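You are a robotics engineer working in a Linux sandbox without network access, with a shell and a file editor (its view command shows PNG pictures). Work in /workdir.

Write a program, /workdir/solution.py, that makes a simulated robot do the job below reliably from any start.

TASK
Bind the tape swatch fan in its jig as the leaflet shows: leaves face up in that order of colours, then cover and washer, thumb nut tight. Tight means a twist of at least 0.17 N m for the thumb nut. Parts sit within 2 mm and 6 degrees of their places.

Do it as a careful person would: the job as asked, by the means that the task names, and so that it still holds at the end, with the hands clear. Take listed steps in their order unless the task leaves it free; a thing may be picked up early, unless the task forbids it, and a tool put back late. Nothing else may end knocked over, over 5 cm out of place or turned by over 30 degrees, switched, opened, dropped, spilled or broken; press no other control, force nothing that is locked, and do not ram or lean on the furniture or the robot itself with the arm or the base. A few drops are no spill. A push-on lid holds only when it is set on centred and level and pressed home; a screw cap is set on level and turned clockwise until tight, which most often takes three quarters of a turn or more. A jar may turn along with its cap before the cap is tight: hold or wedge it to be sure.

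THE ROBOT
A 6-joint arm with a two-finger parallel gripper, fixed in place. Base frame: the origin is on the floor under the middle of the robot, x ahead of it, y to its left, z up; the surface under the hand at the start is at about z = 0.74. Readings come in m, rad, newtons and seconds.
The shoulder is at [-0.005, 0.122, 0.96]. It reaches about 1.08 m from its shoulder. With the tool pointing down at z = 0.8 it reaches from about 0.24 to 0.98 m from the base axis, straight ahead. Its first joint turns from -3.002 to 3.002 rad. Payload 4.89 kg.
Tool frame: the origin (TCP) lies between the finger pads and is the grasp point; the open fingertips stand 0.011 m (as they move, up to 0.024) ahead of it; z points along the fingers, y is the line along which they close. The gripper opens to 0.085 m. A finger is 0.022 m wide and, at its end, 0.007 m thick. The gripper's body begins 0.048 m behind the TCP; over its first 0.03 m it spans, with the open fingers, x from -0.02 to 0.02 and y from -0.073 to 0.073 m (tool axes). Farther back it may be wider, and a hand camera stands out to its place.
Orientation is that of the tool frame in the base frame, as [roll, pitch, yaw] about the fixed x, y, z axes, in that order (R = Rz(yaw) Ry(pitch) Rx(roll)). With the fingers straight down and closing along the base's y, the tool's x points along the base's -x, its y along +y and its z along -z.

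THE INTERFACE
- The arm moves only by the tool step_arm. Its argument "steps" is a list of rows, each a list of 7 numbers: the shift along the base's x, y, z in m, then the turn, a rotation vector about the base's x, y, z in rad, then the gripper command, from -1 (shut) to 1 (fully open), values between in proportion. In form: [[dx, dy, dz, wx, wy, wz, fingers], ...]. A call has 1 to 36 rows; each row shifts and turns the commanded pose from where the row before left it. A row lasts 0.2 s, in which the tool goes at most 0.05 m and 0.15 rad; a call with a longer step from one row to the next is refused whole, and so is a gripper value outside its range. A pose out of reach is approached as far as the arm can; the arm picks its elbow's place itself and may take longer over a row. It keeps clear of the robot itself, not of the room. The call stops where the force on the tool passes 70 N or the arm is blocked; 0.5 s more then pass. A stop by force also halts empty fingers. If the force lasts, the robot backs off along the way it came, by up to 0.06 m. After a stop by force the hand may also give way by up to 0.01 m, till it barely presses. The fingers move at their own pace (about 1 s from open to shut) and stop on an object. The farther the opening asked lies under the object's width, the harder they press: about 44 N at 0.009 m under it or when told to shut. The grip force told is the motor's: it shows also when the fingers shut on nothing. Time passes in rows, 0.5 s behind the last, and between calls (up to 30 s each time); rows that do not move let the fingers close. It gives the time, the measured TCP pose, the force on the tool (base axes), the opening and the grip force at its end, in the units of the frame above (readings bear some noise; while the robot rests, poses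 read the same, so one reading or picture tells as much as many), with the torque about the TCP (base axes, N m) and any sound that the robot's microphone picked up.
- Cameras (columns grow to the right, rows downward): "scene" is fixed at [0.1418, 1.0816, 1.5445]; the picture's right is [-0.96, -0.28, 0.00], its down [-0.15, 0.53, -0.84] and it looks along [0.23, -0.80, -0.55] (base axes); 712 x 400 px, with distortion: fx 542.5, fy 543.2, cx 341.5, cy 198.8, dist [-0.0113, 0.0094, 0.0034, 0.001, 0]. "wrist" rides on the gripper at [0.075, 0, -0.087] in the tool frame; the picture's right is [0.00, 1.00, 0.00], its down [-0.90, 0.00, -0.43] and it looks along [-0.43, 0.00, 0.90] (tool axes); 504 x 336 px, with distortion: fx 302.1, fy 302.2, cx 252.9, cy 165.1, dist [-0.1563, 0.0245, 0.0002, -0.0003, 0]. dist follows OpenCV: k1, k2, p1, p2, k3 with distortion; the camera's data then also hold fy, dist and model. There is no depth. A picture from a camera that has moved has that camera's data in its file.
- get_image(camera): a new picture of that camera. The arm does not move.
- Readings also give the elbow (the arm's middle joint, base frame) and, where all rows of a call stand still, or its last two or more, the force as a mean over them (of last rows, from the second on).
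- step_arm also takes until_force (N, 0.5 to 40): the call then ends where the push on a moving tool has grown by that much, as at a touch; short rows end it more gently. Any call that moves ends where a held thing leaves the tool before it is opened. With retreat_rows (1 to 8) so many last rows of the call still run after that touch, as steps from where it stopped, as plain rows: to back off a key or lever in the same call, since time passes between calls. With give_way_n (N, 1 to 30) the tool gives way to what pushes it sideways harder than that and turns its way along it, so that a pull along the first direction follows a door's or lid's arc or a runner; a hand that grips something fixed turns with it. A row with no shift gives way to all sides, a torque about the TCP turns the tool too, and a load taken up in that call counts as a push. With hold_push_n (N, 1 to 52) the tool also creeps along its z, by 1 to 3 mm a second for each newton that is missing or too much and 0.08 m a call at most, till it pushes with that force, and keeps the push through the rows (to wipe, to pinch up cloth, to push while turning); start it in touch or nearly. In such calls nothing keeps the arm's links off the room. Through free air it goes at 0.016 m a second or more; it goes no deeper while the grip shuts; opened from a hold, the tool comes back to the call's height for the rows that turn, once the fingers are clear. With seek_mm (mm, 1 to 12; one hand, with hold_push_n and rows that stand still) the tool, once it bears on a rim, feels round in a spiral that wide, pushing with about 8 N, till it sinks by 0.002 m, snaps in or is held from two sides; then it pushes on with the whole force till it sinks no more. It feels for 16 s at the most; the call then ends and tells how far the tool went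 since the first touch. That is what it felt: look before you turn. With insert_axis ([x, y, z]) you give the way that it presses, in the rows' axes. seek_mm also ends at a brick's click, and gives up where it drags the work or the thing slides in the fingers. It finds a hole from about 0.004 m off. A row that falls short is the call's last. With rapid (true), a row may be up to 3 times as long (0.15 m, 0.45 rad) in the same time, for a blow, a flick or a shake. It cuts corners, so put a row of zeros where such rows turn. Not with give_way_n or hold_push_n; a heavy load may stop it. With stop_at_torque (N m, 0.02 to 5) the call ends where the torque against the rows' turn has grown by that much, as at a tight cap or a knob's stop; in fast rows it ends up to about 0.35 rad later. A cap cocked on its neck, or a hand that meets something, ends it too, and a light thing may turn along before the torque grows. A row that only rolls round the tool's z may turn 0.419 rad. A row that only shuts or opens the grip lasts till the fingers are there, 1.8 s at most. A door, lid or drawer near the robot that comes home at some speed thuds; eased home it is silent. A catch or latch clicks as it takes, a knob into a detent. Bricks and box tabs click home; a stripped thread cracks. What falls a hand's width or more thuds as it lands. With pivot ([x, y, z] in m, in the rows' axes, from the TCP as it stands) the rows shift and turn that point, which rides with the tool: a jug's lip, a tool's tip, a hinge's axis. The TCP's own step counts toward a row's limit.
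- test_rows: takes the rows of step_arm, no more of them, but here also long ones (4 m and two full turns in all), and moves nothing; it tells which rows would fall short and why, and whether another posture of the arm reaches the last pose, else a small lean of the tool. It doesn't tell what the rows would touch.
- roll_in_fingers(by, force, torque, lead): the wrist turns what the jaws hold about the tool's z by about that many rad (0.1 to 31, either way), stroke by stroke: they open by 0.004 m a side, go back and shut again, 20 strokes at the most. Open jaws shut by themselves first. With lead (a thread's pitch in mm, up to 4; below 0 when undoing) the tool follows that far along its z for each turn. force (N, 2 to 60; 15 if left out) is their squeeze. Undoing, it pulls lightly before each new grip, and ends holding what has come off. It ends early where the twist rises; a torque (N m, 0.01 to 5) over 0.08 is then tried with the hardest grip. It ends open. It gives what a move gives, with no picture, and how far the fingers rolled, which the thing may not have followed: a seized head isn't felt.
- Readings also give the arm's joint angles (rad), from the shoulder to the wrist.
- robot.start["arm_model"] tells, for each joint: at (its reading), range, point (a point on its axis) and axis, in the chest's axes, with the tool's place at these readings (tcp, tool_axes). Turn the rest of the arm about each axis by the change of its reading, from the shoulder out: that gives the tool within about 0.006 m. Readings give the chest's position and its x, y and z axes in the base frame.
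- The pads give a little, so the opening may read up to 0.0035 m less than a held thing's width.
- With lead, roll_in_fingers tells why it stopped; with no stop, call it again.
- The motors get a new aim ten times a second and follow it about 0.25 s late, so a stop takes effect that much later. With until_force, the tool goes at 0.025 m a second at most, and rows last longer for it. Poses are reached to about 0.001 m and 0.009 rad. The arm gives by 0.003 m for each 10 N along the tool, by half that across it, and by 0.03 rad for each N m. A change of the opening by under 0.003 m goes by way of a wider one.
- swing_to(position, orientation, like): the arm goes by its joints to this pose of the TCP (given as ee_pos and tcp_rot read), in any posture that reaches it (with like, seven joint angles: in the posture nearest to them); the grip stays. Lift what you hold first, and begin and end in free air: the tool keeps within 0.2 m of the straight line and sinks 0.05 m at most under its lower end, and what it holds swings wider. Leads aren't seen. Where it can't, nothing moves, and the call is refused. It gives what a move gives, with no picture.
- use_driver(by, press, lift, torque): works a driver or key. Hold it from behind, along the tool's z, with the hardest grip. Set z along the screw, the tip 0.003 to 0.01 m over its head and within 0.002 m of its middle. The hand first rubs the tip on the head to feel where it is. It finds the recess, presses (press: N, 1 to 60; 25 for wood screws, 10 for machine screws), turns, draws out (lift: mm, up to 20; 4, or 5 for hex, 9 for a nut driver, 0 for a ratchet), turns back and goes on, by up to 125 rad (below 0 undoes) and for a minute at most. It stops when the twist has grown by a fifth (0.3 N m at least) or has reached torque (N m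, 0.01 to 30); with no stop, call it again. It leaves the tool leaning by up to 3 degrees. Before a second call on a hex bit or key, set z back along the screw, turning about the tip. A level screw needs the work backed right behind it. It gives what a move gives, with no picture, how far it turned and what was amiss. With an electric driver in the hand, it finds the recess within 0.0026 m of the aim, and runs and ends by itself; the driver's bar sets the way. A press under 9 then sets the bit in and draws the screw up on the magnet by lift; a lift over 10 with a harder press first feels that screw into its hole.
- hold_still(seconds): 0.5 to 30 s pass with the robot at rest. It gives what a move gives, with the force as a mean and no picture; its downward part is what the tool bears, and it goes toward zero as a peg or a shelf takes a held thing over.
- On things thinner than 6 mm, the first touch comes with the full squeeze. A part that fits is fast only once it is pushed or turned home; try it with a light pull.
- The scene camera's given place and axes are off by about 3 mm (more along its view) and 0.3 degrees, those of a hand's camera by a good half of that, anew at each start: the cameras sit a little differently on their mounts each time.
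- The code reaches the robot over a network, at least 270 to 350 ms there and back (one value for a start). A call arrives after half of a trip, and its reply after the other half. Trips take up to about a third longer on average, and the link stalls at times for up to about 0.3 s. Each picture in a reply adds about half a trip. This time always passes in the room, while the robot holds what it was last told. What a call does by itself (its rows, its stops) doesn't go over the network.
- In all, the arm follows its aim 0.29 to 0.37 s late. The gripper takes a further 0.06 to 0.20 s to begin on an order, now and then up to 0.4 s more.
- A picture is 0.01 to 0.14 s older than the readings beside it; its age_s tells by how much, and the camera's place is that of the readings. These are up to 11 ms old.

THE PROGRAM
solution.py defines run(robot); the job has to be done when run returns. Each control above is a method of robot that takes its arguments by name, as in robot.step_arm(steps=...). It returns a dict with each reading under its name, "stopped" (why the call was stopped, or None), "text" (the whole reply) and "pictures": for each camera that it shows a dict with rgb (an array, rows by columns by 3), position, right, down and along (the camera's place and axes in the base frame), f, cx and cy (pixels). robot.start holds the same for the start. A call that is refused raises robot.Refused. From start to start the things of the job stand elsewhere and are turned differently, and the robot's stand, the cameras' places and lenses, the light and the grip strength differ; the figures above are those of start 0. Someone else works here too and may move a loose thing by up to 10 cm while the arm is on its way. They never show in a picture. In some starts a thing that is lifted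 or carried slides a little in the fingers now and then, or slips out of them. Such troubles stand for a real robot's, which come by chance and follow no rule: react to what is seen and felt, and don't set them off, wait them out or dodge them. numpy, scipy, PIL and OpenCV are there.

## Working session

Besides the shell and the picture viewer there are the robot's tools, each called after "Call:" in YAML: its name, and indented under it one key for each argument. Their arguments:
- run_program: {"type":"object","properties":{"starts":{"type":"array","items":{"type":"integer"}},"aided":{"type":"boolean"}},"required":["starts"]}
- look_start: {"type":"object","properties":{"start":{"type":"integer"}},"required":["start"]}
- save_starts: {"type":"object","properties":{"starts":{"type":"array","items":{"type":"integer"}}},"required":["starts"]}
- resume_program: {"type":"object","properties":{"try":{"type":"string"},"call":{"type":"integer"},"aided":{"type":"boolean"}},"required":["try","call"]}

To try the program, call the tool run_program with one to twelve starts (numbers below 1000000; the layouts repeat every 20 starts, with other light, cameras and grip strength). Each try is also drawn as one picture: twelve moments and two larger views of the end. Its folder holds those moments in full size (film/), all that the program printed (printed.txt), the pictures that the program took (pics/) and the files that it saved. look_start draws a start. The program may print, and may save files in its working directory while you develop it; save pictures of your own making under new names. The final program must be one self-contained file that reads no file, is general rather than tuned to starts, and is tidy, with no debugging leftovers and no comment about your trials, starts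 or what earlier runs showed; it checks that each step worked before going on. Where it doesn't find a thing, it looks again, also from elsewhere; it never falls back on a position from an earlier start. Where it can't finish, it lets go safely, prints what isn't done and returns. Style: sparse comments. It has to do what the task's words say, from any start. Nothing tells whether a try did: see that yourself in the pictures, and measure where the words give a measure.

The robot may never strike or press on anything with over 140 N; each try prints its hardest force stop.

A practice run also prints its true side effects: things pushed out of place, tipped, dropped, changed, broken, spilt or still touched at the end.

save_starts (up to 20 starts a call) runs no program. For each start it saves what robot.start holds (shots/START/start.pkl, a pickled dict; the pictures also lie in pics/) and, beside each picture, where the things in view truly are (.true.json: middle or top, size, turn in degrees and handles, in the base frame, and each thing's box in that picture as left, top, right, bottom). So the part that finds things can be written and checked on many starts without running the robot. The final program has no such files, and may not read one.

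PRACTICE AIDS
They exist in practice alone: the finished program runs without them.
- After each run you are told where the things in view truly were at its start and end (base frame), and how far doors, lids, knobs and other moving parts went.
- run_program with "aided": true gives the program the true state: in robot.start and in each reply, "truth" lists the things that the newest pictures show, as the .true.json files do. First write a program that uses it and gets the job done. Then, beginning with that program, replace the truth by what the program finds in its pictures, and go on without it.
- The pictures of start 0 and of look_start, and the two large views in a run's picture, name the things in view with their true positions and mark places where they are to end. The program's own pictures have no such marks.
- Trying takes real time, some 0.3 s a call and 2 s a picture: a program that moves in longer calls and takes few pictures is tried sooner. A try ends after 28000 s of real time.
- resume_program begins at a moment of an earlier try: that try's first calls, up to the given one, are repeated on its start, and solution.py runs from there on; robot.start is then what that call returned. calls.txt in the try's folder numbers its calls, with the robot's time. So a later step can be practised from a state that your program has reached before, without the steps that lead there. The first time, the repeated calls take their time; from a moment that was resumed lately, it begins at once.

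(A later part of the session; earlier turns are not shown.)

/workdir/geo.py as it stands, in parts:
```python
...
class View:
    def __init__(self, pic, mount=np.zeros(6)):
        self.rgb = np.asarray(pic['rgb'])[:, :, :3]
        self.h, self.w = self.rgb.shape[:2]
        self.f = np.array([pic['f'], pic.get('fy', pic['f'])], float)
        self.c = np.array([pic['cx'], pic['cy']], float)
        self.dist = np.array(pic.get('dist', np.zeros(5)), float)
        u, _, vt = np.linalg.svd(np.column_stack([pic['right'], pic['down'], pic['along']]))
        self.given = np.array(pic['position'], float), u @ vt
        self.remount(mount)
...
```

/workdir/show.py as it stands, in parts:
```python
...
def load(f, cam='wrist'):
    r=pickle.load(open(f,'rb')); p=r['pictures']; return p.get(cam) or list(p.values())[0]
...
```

View /workdir/v/a.png

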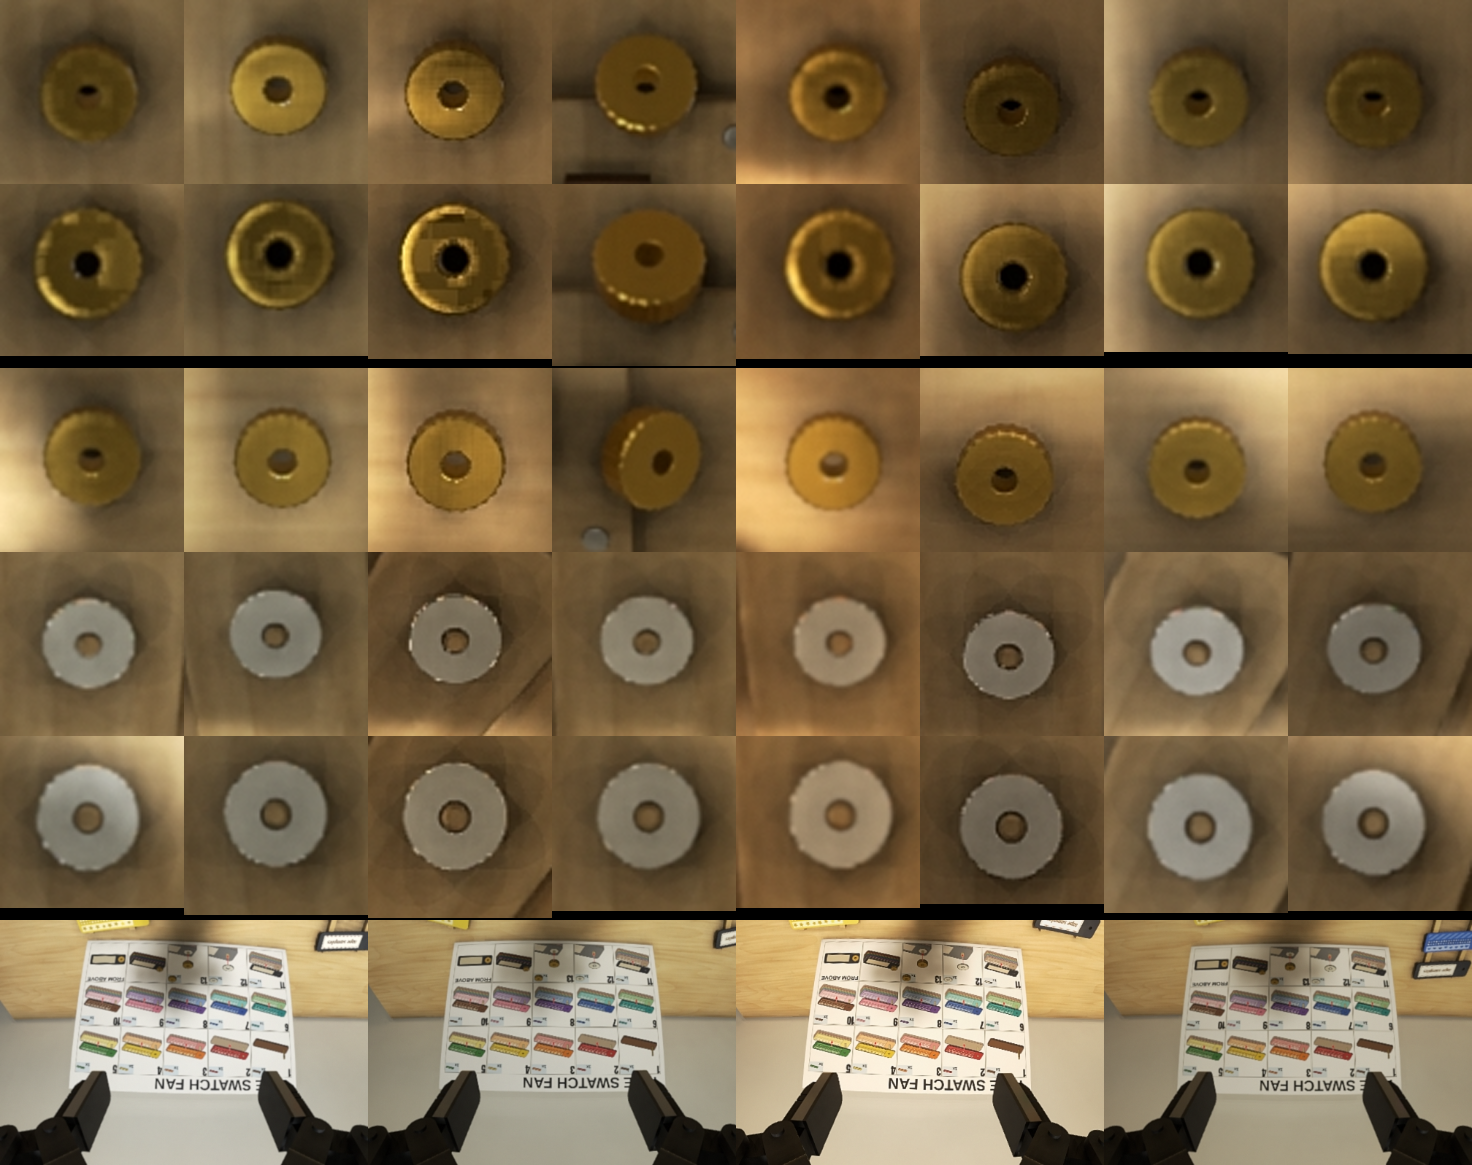

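```bash
cd /workdir; mkdir -p src; cat > src/10_head.py <<'E'
"""Binds the tape swatch fan: leaves in the leaflet's order, cover, washer, thumb nut."""
import cv2
import numpy as np
from scipy import ndimage
from scipy.optimize import least_squares, linear_sum_assignment
from scipy.spatial.transform import Rotation, Slerp

MM = 1e-3
DEG = np.pi / 180
UP = np.array([0.0, 0.0, 1.0])
WORK_AREA = np.array([[0.22, -0.70], [1.02, 0.50]])

# Part frames have their origin in the middle of the top face; a leaf's x points to its hole.
LEAF_LENGTH, LEAF_WIDTH, LEAF_CORNER = 140 * MM, 45 * MM, 7 * MM
HOLE_X, HOLE_RADIUS = 55 * MM, 3.5 * MM
THICKNESS = {"cover": 4 * MM, "washer": 2 * MM, "nut": 12 * MM}
DISC_RADIUS = {"washer": 11 * MM, "nut": 12.5 * MM}
WASHER_BORE = 3.2 * MM

# The jig's frame lies on the back board's top face, x towards the post.
BOARD_HEIGHT, PLATE_HEIGHT = 15 * MM, 8 * MM
POST_HEIGHT, POST_RADIUS = 42 * MM, 2.5 * MM
SCREWS = np.array([[x, y, -6.5] for x in (-90, 90) for y in (-35, 35)]) * MM
PINS = np.array([[-50, y, 0] for y in (-26, 26)]) * MM

LEAFLET_WIDTH, LEAFLET_SLOPE = 0.42, 62 * DEG

# Colours as (log R/G, log B/G) after white balance.
COLOURS = {
    "red": (0.93, -0.07), "orange": (0.44, -0.80), "yellow": (0.08, -1.10),
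    "green": (-0.53, -0.63), "teal": (-0.87, 0.01), "blue": (-0.37, 0.56),
    "purple": (0.30, 0.61), "pink": (0.33, 0.13), "brown": (0.33, -0.31),
}
WOOD = np.array([0.12, -0.36])
SHADES = {**COLOURS, "board": (0.29, -0.35), "nut": (0.14, -1.0), "cover": (0, 0), "washer": (0, 0)}


class Unfinished(Exception):
    """The job cannot be carried on."""


def thickness(name):
    return THICKNESS.get(name, 3 * MM)


def frame(position=(0, 0, 0), yaw=0.0, pitch=0.0, roll=0.0):
    pose = np.eye(4)
    pose[:3, :3] = Rotation.from_euler("xyz", [roll, pitch, yaw]).as_matrix()
    pose[:3, 3] = position
    return pose


def nudged(pose, change):
    """The pose shifted and turned along its own axes."""
    step = np.eye(4)
    step[:3, :3] = Rotation.from_rotvec(change[3:]).as_matrix()
    step[:3, 3] = change[:3]
    return pose @ step


def carry(pose, points):
    return np.asarray(points, float) @ pose[:3, :3].T + pose[:3, 3]


def heading(pose):
    return np.arctan2(pose[1, 0], pose[0, 0])


def tilt(pose):
    return np.arccos(min(1.0, abs(pose[2, 2])))


def wrap(angle):
    return (angle + np.pi) % (2 * np.pi) - np.pi


def patch(x_range, y_range, step, z=0.0):
    """A grid of points over a rectangle, as rows by columns by 3."""
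    x, y = np.meshgrid(np.arange(x_range[0], x_range[1] + step / 2, step),
                       np.arange(y_range[0], y_range[1] + step / 2, step))
    return np.stack([x, y, np.full_like(x, z)], axis=-1)


def box(x_range, y_range, z_range):
    return np.array([[x, y, z] for x in x_range for y in y_range for z in z_range])


def finger_reach(gap):
    """How far the fingertips stand ahead of the TCP."""
    return np.interp(gap, [0.021, 0.025, 0.045, 0.0575, 0.068, 0.085],
                     [0.024, 0.0237, 0.022, 0.0195, 0.017, 0.011])


E
cat > src/20_view.py <<'E'
class Camera:
    """What is learnt about the hand camera: its mount's error and its colour cast."""

    def __init__(self):
        self.mount = np.zeros(6)
        self.cast = np.zeros(2)

    def balance(self, views):
        """Sets the colour cast so that the table top has the colour of wood."""
        area = patch((0.45, 0.75), (-0.5, 0.3), 5 * MM, 0.74)
        samples = []
        for view in views:
            values, seen = view.sample(view.raw_chroma, area)
            samples.append(values[seen])
        samples = np.concatenate(samples)
        wood = np.array([0.17, -0.42])
        for radius in (0.3, 0.15, 0.08):
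            wood = np.median(samples[np.linalg.norm(samples - wood, axis=1) < radius], axis=0)
        self.cast = wood - WOOD


class View:
    """A picture of the hand camera with the geometry to measure in it."""

    def __init__(self, picture, camera, tool, gap):
        self.camera, self.tool = camera, tool
        self.rgb = np.asarray(picture["rgb"])[:, :, :3].astype(np.float32)
        self.focal = np.array([picture["f"], picture.get("fy", picture["f"])])
        self.centre = np.array([picture["cx"], picture["cy"]])
        self.distortion = np.array(picture.get("dist", np.zeros(5)), float)
        u, _, vt = np.linalg.svd(np.column_stack([picture[k] for k in ("right", "down", "along")]))
        self.given = frame(picture["position"])
        self.given[:3, :3] = u @ vt
        smooth = cv2.GaussianBlur(self.rgb, (0, 0), 0.7)
        self.raw_chroma = np.log((smooth[..., [0, 2]] + 1) / (smooth[..., 1:2] + 1))
        self.light = smooth.mean(axis=2)
        red, green, blue = np.moveaxis(smooth, 2, 0)
        self.contrast = np.dstack([self.light, 1.5 * (red - green), 1.2 * ((red + green) / 2 - blue)])
        self.clear = self._clear_of_fingers(gap)

    @property
    def pose(self):
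        return nudged(self.given, self.camera.mount)

    @property
    def chroma(self):
        return (self.raw_chroma - self.camera.cast).astype(np.float32)

    def _clear_of_fingers(self, gap):
        tip, half = finger_reach(gap), gap / 2
        mask = np.ones(self.light.shape, np.uint8)
        for side in (-1, 1):
            pad = box((-0.011, 0.011), (side * half, side * (half + 0.007)), (tip, tip - 0.038))
            link = np.vstack([box((-0.014, 0.014), (side * (half + 0.002), side * (half + 0.02)), (tip - 0.028,)),
                              box((-0.02, 0.02), (side * 0.011, side * 0.066), (-0.048,))])
            for corners in (pad, link):
                hull = cv2.convexHull(self.project(carry(self.tool, corners)).round().astype(np.int32))
                cv2.fillConvexPoly(mask, hull, 0)
        margin = 5 if self.camera.mount.any() else 15
        return cv2.erode(mask, np.ones((margin, margin), np.uint8)).astype(np.float32)

    def project(self, points):
        pose = self.pose
        local = (np.asarray(points) - pose[:3, 3]) @ pose[:3, :3]
        depth = np.maximum(local[..., 2], 1e-3)
        x, y = local[..., 0] / depth, local[..., 1] / depth
        r2 = np.minimum(x * x + y * y, 2.0)
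        k1, k2, p1, p2, k3 = self.distortion
        radial = 1 + r2 * (k1 + r2 * (k2 + r2 * k3))
        bent = np.stack([x * radial + 2 * p1 * x * y + p2 * (r2 + 2 * x * x),
                         y * radial + p1 * (r2 + 2 * y * y) + 2 * p2 * x * y], axis=-1)
        return bent * self.focal + self.centre

    def at(self, image, pixels):
        """The image's values at the pixels, and which of them show the scene."""
        shape = pixels.shape[:-1]
        flat = np.clip(pixels, -1e4, 1e4).reshape(-1, shape[-1], 2).astype(np.float32)
        values = cv2.remap(image, flat, None, cv2.INTER_LINEAR, borderMode=cv2.BORDER_REPLICATE)
        seen = cv2.remap(self.clear, flat, None, cv2.INTER_LINEAR) > 0.99
        return values.reshape(shape + image.shape[2:]), seen.reshape(shape)

    def sample(self, image, points):
        return self.at(image, self.project(points))

    def likeness(self, name):
        """Per pixel, from 0 to 1, how much it has the named thing's colour."""
        chroma, shade = self.chroma, np.array(SHADES[name], np.float32)
        from_wood = np.linalg.norm(chroma - WOOD, axis=2)
        if shade.any():
            strength = np.clip(chroma @ shade / (shade @ shade), 0.6, 1.4)
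            away = np.linalg.norm(chroma - strength[..., None] * shade, axis=2)
            width = 0.06 + 0.14 * np.linalg.norm(shade)
        else:
            away, width = np.linalg.norm(chroma, axis=2), 0.16
        near = np.exp(-0.5 * (away / width) ** 4)
        return (near * np.clip(0.5 + (from_wood - away) / 0.12, 0, 1)).astype(np.float32)

    def plan(self, image, z, step, around=None, radius=None):
        """The image seen from above on the level z: grid points, values, visibility."""
        if around is None:
            eye = self.pose[:3, 3]
            around, radius = eye[:2], 1.5 * (eye[2] - z)
        low = np.maximum(WORK_AREA[0], around[:2] - radius)
        high = np.maximum(np.minimum(WORK_AREA[1], around[:2] + radius), low + 4 * step)
        grid = patch((low[0], high[0]), (low[1], high[1]), step, z)
        values, seen = self.sample(image, grid)
        return grid, values, seen


def best_place(grid, values, shape, radius, yaws):
    """Slides and turns shape(x, y), a map of weights, over a plan. Gives (score, pose)."""
    step = grid[0, 1, 0] - grid[0, 0, 0]
    span = np.arange(-int(radius / step), int(radius / step) + 1) * step
    x, y = np.meshgrid(span, span)
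    best = (-np.inf, None)
    for yaw in yaws:
        cos, sin = np.cos(yaw), np.sin(yaw)
        weights = shape(cos * x + sin * y, cos * y - sin * x).astype(np.float32)
        weights /= np.where(weights > 0, weights[weights > 0].sum(), -weights[weights < 0].sum())
        score = cv2.filter2D(values.astype(np.float32), -1, weights, borderType=cv2.BORDER_CONSTANT)
        peak = np.unravel_index(score.argmax(), score.shape)
        if score[peak] > best[0]:
            best = (float(score[peak]), frame(grid[peak], yaw))
    return best


def peaks(values, spacing, count):
    """Indices of the highest separate maxima."""
    rows, cols = np.nonzero((values == ndimage.maximum_filter(values, spacing)) & (values > 0.1))
    order = np.argsort(-values[rows, cols])[:count]
    return list(zip(rows[order], cols[order]))


def find_edges(view, points, outward, inside, reach):
    """For outline points, the edge nearby where the thing's colour (inside) ends.

    Gives the edge pixels, the normals in the picture and a weight from 0 to 1 for each.
    """
    pixels = view.project(points)
    along = view.project(points + 1e-4 * outward[1]) - pixels
    along /= np.linalg.norm(along, axis=1, keepdims=True) + 1e-12
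    normals = along[:, ::-1] * [1, -1]
    away = view.project(points + 1e-4 * outward[0]) - pixels
    normals *= np.where(np.sum(normals * away, axis=1) < 0, -1, 1)[:, None]
    offsets = np.arange(-reach - 2, reach + 2.01, 0.5)
    line = pixels[:, None] + offsets[:, None] * normals[:, None]
    profile = sum(view.at(view.contrast, line + shift * along[:, None])[0] for shift in (-1, 0, 1)) / 3
    member, seen = view.at(inside, line)
    slope = np.linalg.norm(profile[:, 2:] - profile[:, :-2], axis=2)[:, 2:-2]
    slope /= np.sqrt(np.maximum(profile[:, 3:-3, 0], 20) / 100)
    drop = np.clip(member[:, :-6] - member[:, 6:], 0, 1)
    offsets = offsets[3:-3]
    score = np.sqrt(slope) * (0.15 + drop) * np.exp(-0.5 * (offsets / reach) ** 2)
    rows = np.arange(len(points))
    index = 1 + score[:, 1:-1].argmax(axis=1)
    for _ in range(2):
        index = np.clip(index + np.argmax([slope[rows, index + k] for k in (-1, 0, 1)], axis=0) - 1,
                        1, len(offsets) - 2)
    before, top, after = (slope[rows, index + k] for k in (-1, 0, 1))
    shift = np.clip(0.5 * (after - before) / np.maximum(2 * top - before - after, 1e-6), -1, 1)
    weight = np.clip((top - 1.5) / 5, 0, 1) * np.clip(0.3 + 2 * drop[rows, index], 0, 1)
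    visible = seen[:, len(seen[0]) // 2 - 3:len(seen[0]) // 2 + 4].all(axis=1) & seen[rows, index + 3]
    found = pixels + (offsets[index] + 0.5 * shift)[:, None] * normals
    return found, normals, weight * visible, visible


def fit_outline(views, insides, outline, start, slack, reaches=(8, 5, 3, 2)):
    """Fits a pose to the edges in the views. slack is the spread allowed in each of its six ways.

    outline(pose, eye) gives points with their outward and running directions in the thing's frame.
    Gives the pose and the share of the visible outline that lies on an edge.
    """
    slack, change, support = np.asarray(slack, float), np.zeros(6), 0.0
    for reach in reaches:
        pose, matches = nudged(start, change * slack), []
        for view, inside in zip(views, insides):
            points, *directions = outline(carry(np.linalg.inv(pose), view.pose[:3, 3]))
            directions = [d @ pose[:3, :3].T for d in directions]
            matches.append((view, points, *find_edges(view, carry(pose, points), directions, inside, reach)))
        weights = np.concatenate([m[4] for m in matches])
        visible = np.concatenate([m[5] for m in matches])
        if weights.sum() < 5:
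            return start, 0.0

        def misses(values):
            moved = nudged(start, values * slack)
            return np.concatenate([np.sum((view.project(carry(moved, points)) - found) * normals, axis=1)
                                   for view, points, found, normals, _, _ in matches])

        scale = reach / 4
        for _ in range(4):
            miss = misses(change)
            jacobian = np.column_stack([(misses(change + 1e-3 * axis) - miss) / 1e-3 for axis in np.eye(6)])
            trust = weights / (1 + (miss / scale) ** 2) / (2 * scale) ** 2
            change = change - np.linalg.solve(jacobian.T @ (trust[:, None] * jacobian) + np.eye(6),
                                              jacobian.T @ (trust * miss) + change)
        on_edge = (np.abs(misses(change)) < 1.0) * np.minimum(1, 2 * weights)
        support = on_edge.sum() / max(visible.sum(), 0.5 * len(visible))
    return nudged(start, change * slack), support


def ring(radius, count, centre=(0, 0, 0)):
    """Points on a level circle, with their outward directions."""
    angles = np.linspace(0, 2 * np.pi, count, endpoint=False)
    outward = np.column_stack([np.cos(angles), np.sin(angles), np.zeros(count)])
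    return centre + radius * outward, outward


def silhouette(points, outward, depth, eye):
    """The rim of an upright wall, taken at its foot where the eye sees the wall."""
    facing = np.sum((eye - points) * outward, axis=1) > 0
    return points - depth * facing[:, None] * UP, outward, np.cross(UP, outward)


def leaf_rim():
    half_x, half_y = LEAF_LENGTH / 2 - LEAF_CORNER, LEAF_WIDTH / 2 - LEAF_CORNER
    points, outward = ring(LEAF_CORNER, 24)
    corner = np.abs(outward[:, :2]).min(axis=1) > 0.1
    points, outward = list(points[corner] + np.sign(outward[corner]) * [half_x, half_y, 0]), list(outward[corner])
    for side in (-1, 1):
        for x in np.linspace(-half_x, half_x, 36):
            points.append([x, side * LEAF_WIDTH / 2, 0])
            outward.append([0, side, 0])
        for y in np.linspace(-half_y, half_y, 16):
            points.append([side * LEAF_LENGTH / 2, y, 0])
            outward.append([side, 0, 0])
    return np.array(points), np.array(outward, float)


LEAF_RIM = leaf_rim()


def leaf_outline(eye, with_hole=True):
    points, outward = LEAF_RIM
    if with_hole:
        hole, away = ring(HOLE_RADIUS, 20, (HOLE_X, 0, 0))
        points, outward = np.vstack([points, hole]), np.vstack([outward, -away])
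    return silhouette(points, outward, 1 * MM, eye)


def disc_outline(name):
    def outline(eye):
        points, outward = ring(DISC_RADIUS[name], 60)
        if name == "washer":
            bore, away = ring(WASHER_BORE, 20)
            points, outward = np.vstack([points, bore]), np.vstack([outward, -away])
        return silhouette(points, outward, thickness(name), eye)
    return outline


def post_outline(lowest):
    """Both flanks of the post from the height lowest up, and the far rim of its top."""
    def outline(eye):
        towards = eye * [1, 1, 0] / np.linalg.norm(eye[:2])
        across = np.cross(UP, towards)
        heights = np.arange(lowest - POST_HEIGHT, -1.5 * MM, 1 * MM)[:, None] * UP
        sides = np.repeat([across, -across], len(heights), axis=0)
        top, outward = ring(POST_RADIUS, 24, (0, 0, -0.6 * MM))
        far = outward @ towards < -0.3
        return (np.vstack([np.tile(heights, (2, 1)) + POST_RADIUS * sides, top[far]]),
                np.vstack([sides, outward[far]]),
                np.vstack([np.tile(UP, (len(sides), 1)), np.cross(UP, outward[far])]))
    return outline


def in_box(x, y, half_x, half_y, centre_x=0.0):
    return (np.abs(x - centre_x) <= half_x) & (np.abs(y) <= half_y)


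def leaf_shape(x, y):
    inside = in_box(x, y, LEAF_LENGTH / 2, LEAF_WIDTH / 2)
    return 2.0 * inside - in_box(x, y, LEAF_LENGTH / 2 + 8 * MM, LEAF_WIDTH / 2 + 8 * MM)


def nest_shape(x, y):
    def nest(grow):
        return (in_box(x, y, 70 * MM + grow, 22.5 * MM + grow) | in_box(x, y, 78.5 * MM + grow, 12 * MM + grow)
                | in_box(x, y, 50 * MM + grow, 31 * MM + grow, 10 * MM))
    return nest(0) * np.where(nest(-8 * MM), 1.2, 2.0) - nest(8 * MM)


def leaflet_shape(x, y):
    """The sheet's lower edge, lying along y with the sheet beyond it and the table around it."""
    half = LEAFLET_WIDTH / 2
    sheet = in_box(x, y, 0.012, half, 0.012)
    return sheet * np.where(np.abs(y) > half - 0.03, 4.0, 1.0) - ~sheet * (
        in_box(x, y, 0.01, half, -0.01) + 4.0 * in_box(x, y, 0.01, half + 0.035, 0.002))


def spot_shapes(view, name, z, shape, radius, count=2):
    """Where a long thing of that colour and shape may lie in the view: (score, pose) pairs."""
    grid, values, seen = view.plan(view.likeness(name), z, 2 * MM)
    values = values * seen
    blobs = ndimage.uniform_filter(values, 17) - 0.7 * ndimage.uniform_filter(values, 61)
    spots = []
    for row, col in peaks(blobs, 61, count):
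        window = np.s_[max(row - 70, 0):row + 71, max(col - 70, 0):col + 71]
        turn = np.pi if shape is leaf_shape else 2 * np.pi
        spots.append(best_place(grid[window], values[window], shape, radius, np.arange(0, turn, 3 * DEG)))
    return spots


def spot_discs(view, name, z, count=3):
    grid, values, seen = view.plan(view.likeness(name), z, 1.5 * MM)
    span = np.arange(-16, 17) * 1.5 * MM
    x, y = np.meshgrid(span, span)
    radius = np.hypot(x, y) / DISC_RADIUS[name]

    def mean_over(mask, image):
        return cv2.filter2D(image, -1, (mask / mask.sum()).astype(np.float32))

    around = np.where(seen, values, 0.5).astype(np.float32)
    sectors = [mean_over((radius > 1.35) & (radius < 1.9) & (x * a + y * b > 0), around)
               for a, b in ((1, 0), (-1, 0), (0, 1), (0, -1))]
    score = mean_over((radius > 0.35) & (radius < 0.95), values * seen) - 1.5 * np.max(sectors, axis=0)
    return [(float(score[peak]), frame(grid[peak])) for peak in peaks(score, 21, count)]


def leaf_colouring(view, name, pose):
    """Per pixel, how much it looks like the plain card of the leaf seen at pose."""
    ends = np.concatenate([patch((side * 58 * MM - 8 * MM, side * 58 * MM + 8 * MM), (-18 * MM, 18 * MM), 2 * MM)
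                           for side in (-1, 1)])
    likeness = view.likeness(name)
    chroma, seen = view.sample(view.chroma, carry(pose, ends))
    seen &= view.sample(likeness, carry(pose, ends))[0] > 0.5
    if seen.sum() < 10:
        return likeness
    if name == "cover":
        dark = np.percentile(view.sample(view.light, carry(pose, ends))[0][seen], 50)
        return likeness * np.clip(2.2 - view.light / dark / 1.5, 0, 1).astype(np.float32)
    strength = np.linalg.norm(chroma[seen], axis=1)
    plain = np.median(chroma[seen][strength >= np.median(strength)], axis=0)
    width = 0.4 * min(np.linalg.norm(plain - WOOD), np.linalg.norm(plain)) + 0.03
    return np.exp(-0.5 * (np.linalg.norm(view.chroma - plain, axis=2) / width) ** 2).astype(np.float32)


def roughness(view, pose, x_range):
    """How patterned that stretch of a leaf is, leaving out the hole."""
    area = patch(x_range, (-18 * MM, 18 * MM), 1 * MM)
    light, seen = view.sample(view.light, carry(pose, area))
    level = np.log(light + 10)
    detail = np.abs(level - ndimage.gaussian_filter(level, 5))
    seen &= np.hypot(np.abs(area[..., 0]) - HOLE_X, area[..., 1]) > 9 * MM
    return detail[seen].mean() if seen.sum() > 50 else np.nan


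def hole_contrast(view, pose):
    rims = [view.sample(view.contrast, carry(pose, ring(radius, 16, (HOLE_X, 0, 0))[0][None]))[0][0]
            for radius in (0.4 * HOLE_RADIUS, 1.8 * HOLE_RADIUS)]
    return np.linalg.norm(rims[0].mean(axis=0) - rims[1].mean(axis=0)) / (rims[1][:, 0].mean() + 10)


def fit_leaf(view, name, guess):
    """The pose of a leaf that lies about at guess, either way round, and the fit's support."""
    inside = [leaf_colouring(view, name, guess)]
    slack = [5 * MM, 5 * MM, 8 * MM, 6 * DEG, 6 * DEG, 4 * DEG]
    pose, _ = fit_outline([view], inside, lambda eye: leaf_outline(eye, False), guess, slack, (10, 6, 4))
    ways = [pose, pose @ frame(yaw=np.pi)]
    pose = max(ways, key=lambda way: 0.1 * hole_contrast(view, way)
               - np.nan_to_num(roughness(view, way, (45 * MM, 64 * MM)), nan=0.04))
    return fit_outline([view], inside, leaf_outline, pose, slack, (3, 2))


def screw_pixels(view, jig):
    """The middles of those of the jig's screw heads that the view shows, by index."""
    found, grey = {}, view.chroma[..., 1].copy()
    area = patch((-9 * MM, 9 * MM), (-9 * MM, 9 * MM), 0.25 * MM)
    rim = np.hypot(area[..., 0], area[..., 1]) > 7 * MM
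    for index, screw in enumerate(carry(jig, SCREWS)):
        values, seen = view.sample(grey, area + screw)
        weight = np.clip((values - np.median(values[rim]) - 0.08) / 0.12, 0, 1)
        labels, count = ndimage.label(weight > 0)
        if not count:
            continue
        weight *= labels == 1 + np.argmax(ndimage.sum(weight, labels, range(1, count + 1)))
        middle = np.tensordot(weight, area, 2) / weight.sum()
        distance = np.linalg.norm(area - middle, axis=2)
        size = np.sqrt(weight.sum() / np.pi) * 0.25 * MM
        if 2.6 * MM < size < 4.6 * MM and weight[distance > size + 1.2 * MM].sum() < 0.02 * weight.sum() \
                and seen[distance < 5 * MM].all():
            found[index] = view.project(screw + middle)
    return found


def calibrate(camera, views, jig):
    """Solves for the camera's mount and the jig's place together, from the jig's screws."""
    spread = np.array([3 * MM] * 3 + [0.3 * DEG] * 3)

    def placed(values):
        return jig @ frame((values[6], values[7], 0), values[8])

    values = np.r_[camera.mount, 0, 0, 0]
    for _ in range(3):
        seen = [(view, screw_pixels(view, placed(values))) for view in views]
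        count = sum(len(pixels) for _, pixels in seen)
        if count < 4:
            return jig, 0

        def misses(trial):
            camera.mount = trial[:6]
            screws = carry(placed(trial), SCREWS)
            return np.concatenate([view.project(screws[index]) - pixel for view, pixels in seen
                                   for index, pixel in pixels.items()] + [0.2 * trial[:6] / spread])

        result = least_squares(misses, values, loss="soft_l1", f_scale=0.25, x_scale=1e-3)
        values = result.x
        camera.mount = values[:6]
    good = np.linalg.norm(result.fun[:-6].reshape(-1, 2), axis=1) < 0.7
    return placed(values), int(good.sum())


def fit_post(views, guess, lowest):
    slack = [1.5 * MM, 1.5 * MM, 0.01 * MM, 1e-4, 1e-4, 1e-4]
    return fit_outline(views, [view.likeness("nut") for view in views], post_outline(lowest),
                       frame(guess), slack, (4, 3, 2))


E
cat > mk.sh <<'E'
#!/bin/bash
cd /workdir; cat src/[1-8]*.py > core.py; if [ "$1" = final ]; then cp core.py solution.py; else cat core.py src/9*.py > solution.py 2>/dev/null; fi; true
E
chmod +x mk.sh; ./mk.sh
cat > dv.py <<'E'
import glob, pickle, time, sys
from core import *
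np.set_printoptions(precision=2,suppress=True,linewidth=200)
NAMES='red orange yellow green teal blue purple pink brown cover'.split()
def rec(f): return pickle.load(open(f,'rb'))
def mkview(r,cam):
    if isinstance(r,str): r=rec(r)
    a=r['arm']; v=View(r['pictures']['wrist'],cam,frame(a['ee_pos'],*a['tcp_rot'][::-1]),a['finger_gap']); v.truth=tr(r.get('truth',[])); return v
def tr(things):
    T={t['name'].split()[-1]:t for t in things if t['name']!='swatch leaf'}
    L=[t for t in things if t['name']=='swatch leaf']
    if len(L)==9: T.update(zip(NAMES,L))
    return T
def grid(ims, cols, out='v/a.png', gamma=1.0):
    H=max(i.shape[0] for i in ims); W=max(i.shape[1] for i in ims)
    ims=[cv2.copyMakeBorder(np.ascontiguousarray(i),0,H-i.shape[0],0,W-i.shape[1],0) for i in ims]
    while len(ims)%cols: ims.append(np.zeros_like(ims[0]))
    g=np.vstack([np.hstack(ims[i:i+cols]) for i in range(0,len(ims),cols)])
    cv2.imwrite(out,(255*(np.clip(g,0,255)/255.)**gamma).astype(np.uint8)[:,:,::-1])
def draw(v,pts,crop=None,scale=3,col=(0,255,0)):
    px=v.project(pts); c=px.mean(0).round().astype(int) if crop else None
    im=cv2.resize(v.rgb,None,fx=scale,fy=scale,interpolation=cv2.INTER_CUBIC)
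    for p in (px+0.5)*scale-0.5: cv2.circle(im,tuple(np.clip(p,-999,9999).round().astype(int)),1,col,-1)
    if crop: im=cv2.getRectSubPix(im,(int(crop[0]*scale),int(crop[1]*scale)),(float(c[0]*scale),float(c[1]*scale)))
    return im
FULL=[d for d in sorted(glob.glob('runs/010_*')) if glob.glob(d+'/nut2.pkl')]
OLD=sorted(glob.glob('runs/008_*'))
def setup(d):
    cam=Camera(); sv=[mkview(f,cam) for f in sorted(glob.glob(d+'/sv?.pkl'))]; cam.balance(sv)
    js=[mkview(f,cam) for f in sorted(glob.glob(d+'/jig?.pkl'))]
    if not js: return cam,sv,None,js
    t=js[0].truth['board']; jig,n=calibrate(cam,js,frame([*t['centre'][:2],0.755],np.pi/2)); cam.n=n
    return cam,sv,jig,js
E
cat > t1.py <<'E'
from dv import *
import core
obs=[];ims=[]
for d in OLD+FULL:
    cam,sv,jig,js=setup(d)
    post,s=fit_post(js,carry(jig,[HOLE_X,0,POST_HEIGHT]),3*MM)
    print(d[-7:],cam.n,cam.cast,cam.mount*1e3,jig[:2,3]*1e3,round(heading(jig)/DEG,2),'post',carry(np.linalg.inv(jig),post[:3,3])*1e3,round(s,2))
    obs.append((cam,jig,[(v,screw_pixels(v,jig)) for v in js]))
    if d in (OLD[0],FULL[0]):
        for v in js:
            ims.append(draw(v,carry(post,post_outline(3*MM)(v.pose[:3,3]-post[:3,3])[0][::2]),(70,80),4))
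grid(ims,5,gamma=0.7)
def f(x):
    S=np.array([[a*x[0],b*x[1],x[2]] for a in(-1,1) for b in (-1,1)]); out=[]
    for i,(cam,jig,o) in enumerate(obs):
        y=x[3+9*i:12+9*i]; cam.mount=y[:6]; P=carry(jig@frame((y[6],y[7],0),y[8]),S)
        out+=[v.project(P[k])-p for v,px in o for k,p in px.items()]
    return np.concatenate(out)
x0=np.r_[0.09,0.035,-0.0065,np.concatenate([np.r_[o[0].mount,0,0,0] for o in obs])]
r=least_squares(f,x0,loss='soft_l1',f_scale=0.25,x_scale=1e-3); print(r.x[:3]*1e3,np.std(r.fun),np.median(abs(r.fun)), r.x[3:].reshape(-1,9).mean(0)*1e3, r.x[3:].reshape(-1,9).std(0)*1e3)
E
time python3 t1.py
```

```text
start13 15 [0.01 0.02] [ 1.21  0.3   1.56 -1.16 -3.95  0.36] [ 657.4  -195.13] 89.67 post [54.1  -0.49 42.  ] 0.76
_start2 15 [0.03 0.  ] [-0.78 -0.12 -3.3   2.03 -1.35  1.39] [ 507.73 -144.54] 89.78 post [54.24 -0.31 42.  ] 0.67
_start5 16 [ 0.04 -0.01] [ 1.02  1.35 -4.03 -0.84 -2.8  -3.64] [607.51 -94.41] 90.28 post [54.15 -0.57 42.  ] 0.81
_start8 16 [ 0.06 -0.08] [ 1.53  0.31  0.95 -0.36 -0.09 -0.79] [ 608.04 -195.35] 90.1 post [54.03 -0.73 42.  ] 0.68
start20 15 [0.01 0.02] [-1.03  1.66 -0.79  1.63  7.04 -4.71] [507.21   4.96] 90.41 post [54.13 -0.49 42.  ] 0.71
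start22 17 [ 0.04 -0.04] [-1.28  1.11 -0.53 -3.32  4.29 -0.55] [ 507.08 -144.27] 90.18 post [54.38 -0.44 42.  ] 0.61
start23 13 [ 0.06 -0.08] [ 0.94  0.69  1.97 -0.26  4.91 -3.15] [ 558.14 -143.92] 90.13 post [54.67 -0.49 42.  ] 0.49
start25 16 [ 0.1 -0.1] [ 0.12  0.64 -1.89 -3.06 -0.74  1.39] [607.21 -94.  ] 89.78 post [54.28 -0.41 42.  ] 0.69
start26 12 [ 0.12 -0.14] [-2.21  1.51 -1.   -0.73  5.47 -8.53] [ 558.57 -145.  ] 90.42 post [54.3  -0.41 42.  ] 0.59
start27 14 [ 0.11 -0.09] [ 1.28 -1.58 -0.66 -0.35  1.53 -2.51] [507.99 -45.42] 89.88 post [54.22 -0.31 42.  ] 0.69
start28 17 [0.04 0.02] [ 0.17 -0.96  0.77 -3.35 -0.13  2.48] [ 607.41 -195.34] 89.78 post [54.13 -0.16 42.  ] 0.71
start29 17 [ 0.09 -0.04] [ 1.16  0.63  0.89  2.84  1.45 -1.23] [557.53 -45.82] 90.09 post [54.13 -0.37 42.  ] 0.77
[89.89 34.98 -6.74] 0.21029066748296452 0.11589897199816335 [ 0.06  0.17 -0.07 -1.41  1.76 -1.66 -0.    0.01  0.15] [1.27 0.96 1.79 2.07 4.26 3.79 0.01 0.01 1.06]
real	0m17.959s
user	0m17.203s
sys	0m1.075s
```

View /workdir/v/a.png

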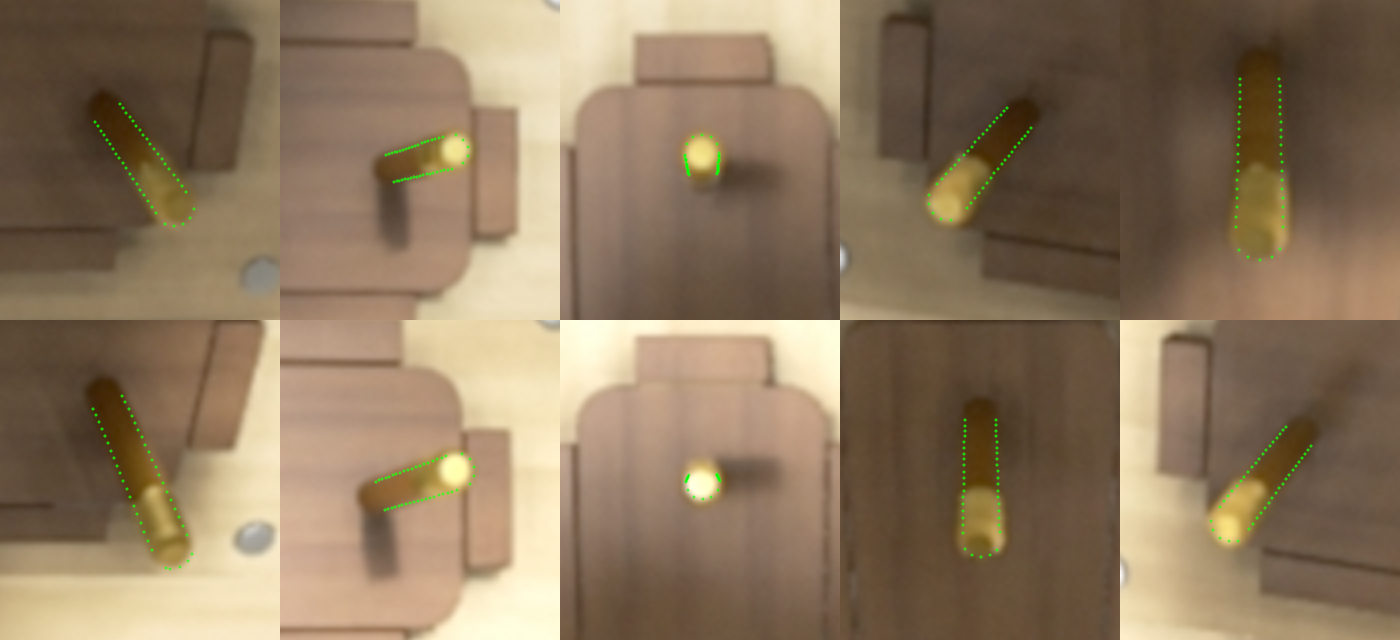

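```bash
cd /workdir; cat > t2.py <<'E'
from dv import *
ims=[]
FLIP=frame(roll=np.pi)
for d in OLD:
    cam,sv,jig,js=setup(d); out=[]; pre=[]; hole=[]
    for k,n in enumerate(NAMES):
        for w in ('held','over'):
            v=mkview(f'{d}/{w}{k}.pkl',cam)
            g=v.tool@frame((0,0,0.0145))@FLIP
            ins=[leaf_colouring(v,n,g)]
            p,s=fit_outline([v],ins,leaf_outline,g,[4*MM,2*MM,3*MM,3*DEG,5*DEG,2*DEG])
            rel=np.linalg.inv(v.tool@FLIP)@p
            out.append(np.r_[rel[:3,3]*1e3,Rotation.from_matrix(rel[:3,:3]).as_rotvec()/DEG,s])
            if d==OLD[1] and w=='over' and k in (0,2,8,9): ims.append(draw(v,carry(p,leaf_outline(carry(np.linalg.inv(p),v.pose[:3,3]))[0]),(150,310),2.4))
            if w=='held':
                h,s=fit_outline([v],ins,lambda e:(lambda a,b:silhouette(a,-b,1*MM,e))(*ring(HOLE_RADIUS,20,(HOLE_X,0,0))),p,[2*MM,2*MM,1e-5,1e-4,1e-4,1e-4],(3,2))
                hole.append((np.linalg.inv(p)@h)[:2,3]*1e3)
        v=mkview(f'{d}/pre{k}.pkl',cam); t=v.truth[n]
        sp=max(spot_shapes(v,n,0.755,leaf_shape,0.085),key=lambda s:s[0]); p,s=fit_leaf(v,n,sp[1])
        pre.append(np.r_[(p[:3,3]-t['centre'])[:2]*1e3,(p[2,3]-t['foot_top_z'][1])*1e3,wrap(heading(p)-t['yaw']*DEG-np.pi)/DEG,tilt(p)/DEG,sp[0],s,roughness(v,p,(45*MM,64*MM)),roughness(v,p,(-40*MM,20*MM))])
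    out=np.array(out); pre=np.array(pre)
    print(d,'\n mean',out.mean(0),'\n std ',out.std(0),'minsup',out[:,-1].min(),'\n diff',(out[::2]-out[1::2]).std(0),'hole',np.mean(hole,0),np.std(hole,0))
    print(' pre mean',pre.mean(0),'\n     min ',pre.min(0),'\n     max ',pre.max(0))
grid(ims,4,gamma=0.7)
E
time python3 t2.py
```

```text
runs/008_start13 
 mean [ -0.42  -0.04 -14.99   0.37   0.1   -0.35   0.85] 
 std  [0.54 0.12 0.48 0.59 0.17 0.12 0.04] minsup 0.7495934711239203 
 diff [0.28 0.13 0.34 0.56 0.09 0.04 0.05] hole [-0.87  0.08] [0.1  0.06]
 pre mean [-3.25  0.69  0.3  -0.26  0.45  0.74  0.86  0.02  0.15] 
     min  [-31.12  -0.5   -1.06  -0.44   0.15   0.44   0.38   0.02   0.07] 
     max  [ 0.27  8.77  3.35 -0.13  0.81  0.84  0.94  0.04  0.26]
runs/008_start2 
 mean [  0.44   0.01 -14.88  -0.06   0.11  -0.16   0.86] 
 std  [0.59 0.24 0.38 0.19 0.23 0.11 0.03] minsup 0.7688148312452363 
 diff [0.32 0.34 0.48 0.25 0.14 0.14 0.03] hole [-0.86  0.05] [0.12 0.05]
 pre mean [-1.62 -3.86  0.2  17.9   0.53  0.75  0.86  0.02  0.15] 
     min  [-14.8  -40.36  -0.82  -0.28   0.08   0.5    0.4    0.01   0.08] 
     max  [  0.41   0.67   4.06 179.84   2.86   0.84   0.94   0.04   0.28]
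runs/008_start5 
 mean [  0.32  -0.43 -14.92   0.01   0.19   0.21   0.85] 
 std  [0.61 0.29 0.57 0.31 0.24 0.22 0.04] minsup 0.7350427350427351 
 diff [0.22 0.33 0.25 0.38 0.13 0.14 0.04] hole [-0.84  0.08] [0.1  0.04]
 pre mean [ 0.18  0.69 -0.07  0.27  0.44  0.79  0.92  0.02  0.15] 
     min  [-0.53  0.4  -1.05 -0.17  0.17  0.52  0.91  0.02  0.09] 
     max  [0.65 1.04 0.72 0.7  0.83 0.93 0.93 0.02 0.26]
runs/008_start8 
 mean [ -0.57  -0.82 -14.79   0.1    0.21  -0.06   0.85] 
 std  [0.63 0.23 0.52 0.23 0.34 0.14 0.03] minsup 0.7741935483870968 
 diff [0.21 0.32 0.29 0.22 0.28 0.09 0.04] hole [-0.83  0.01] [0.09 0.05]
 pre mean [ 0.5  -0.81  0.01 -0.1   0.34  0.76  0.92  0.02  0.17] 
     min  [ 0.18 -1.36 -0.59 -0.28  0.02  0.5   0.9   0.02  0.08] 
     max  [ 0.87 -0.54  0.43  0.1   0.55  0.88  0.94  0.03  0.29]
real	0m33.998s
user	0m33.675s
sys	0m0.444s
```

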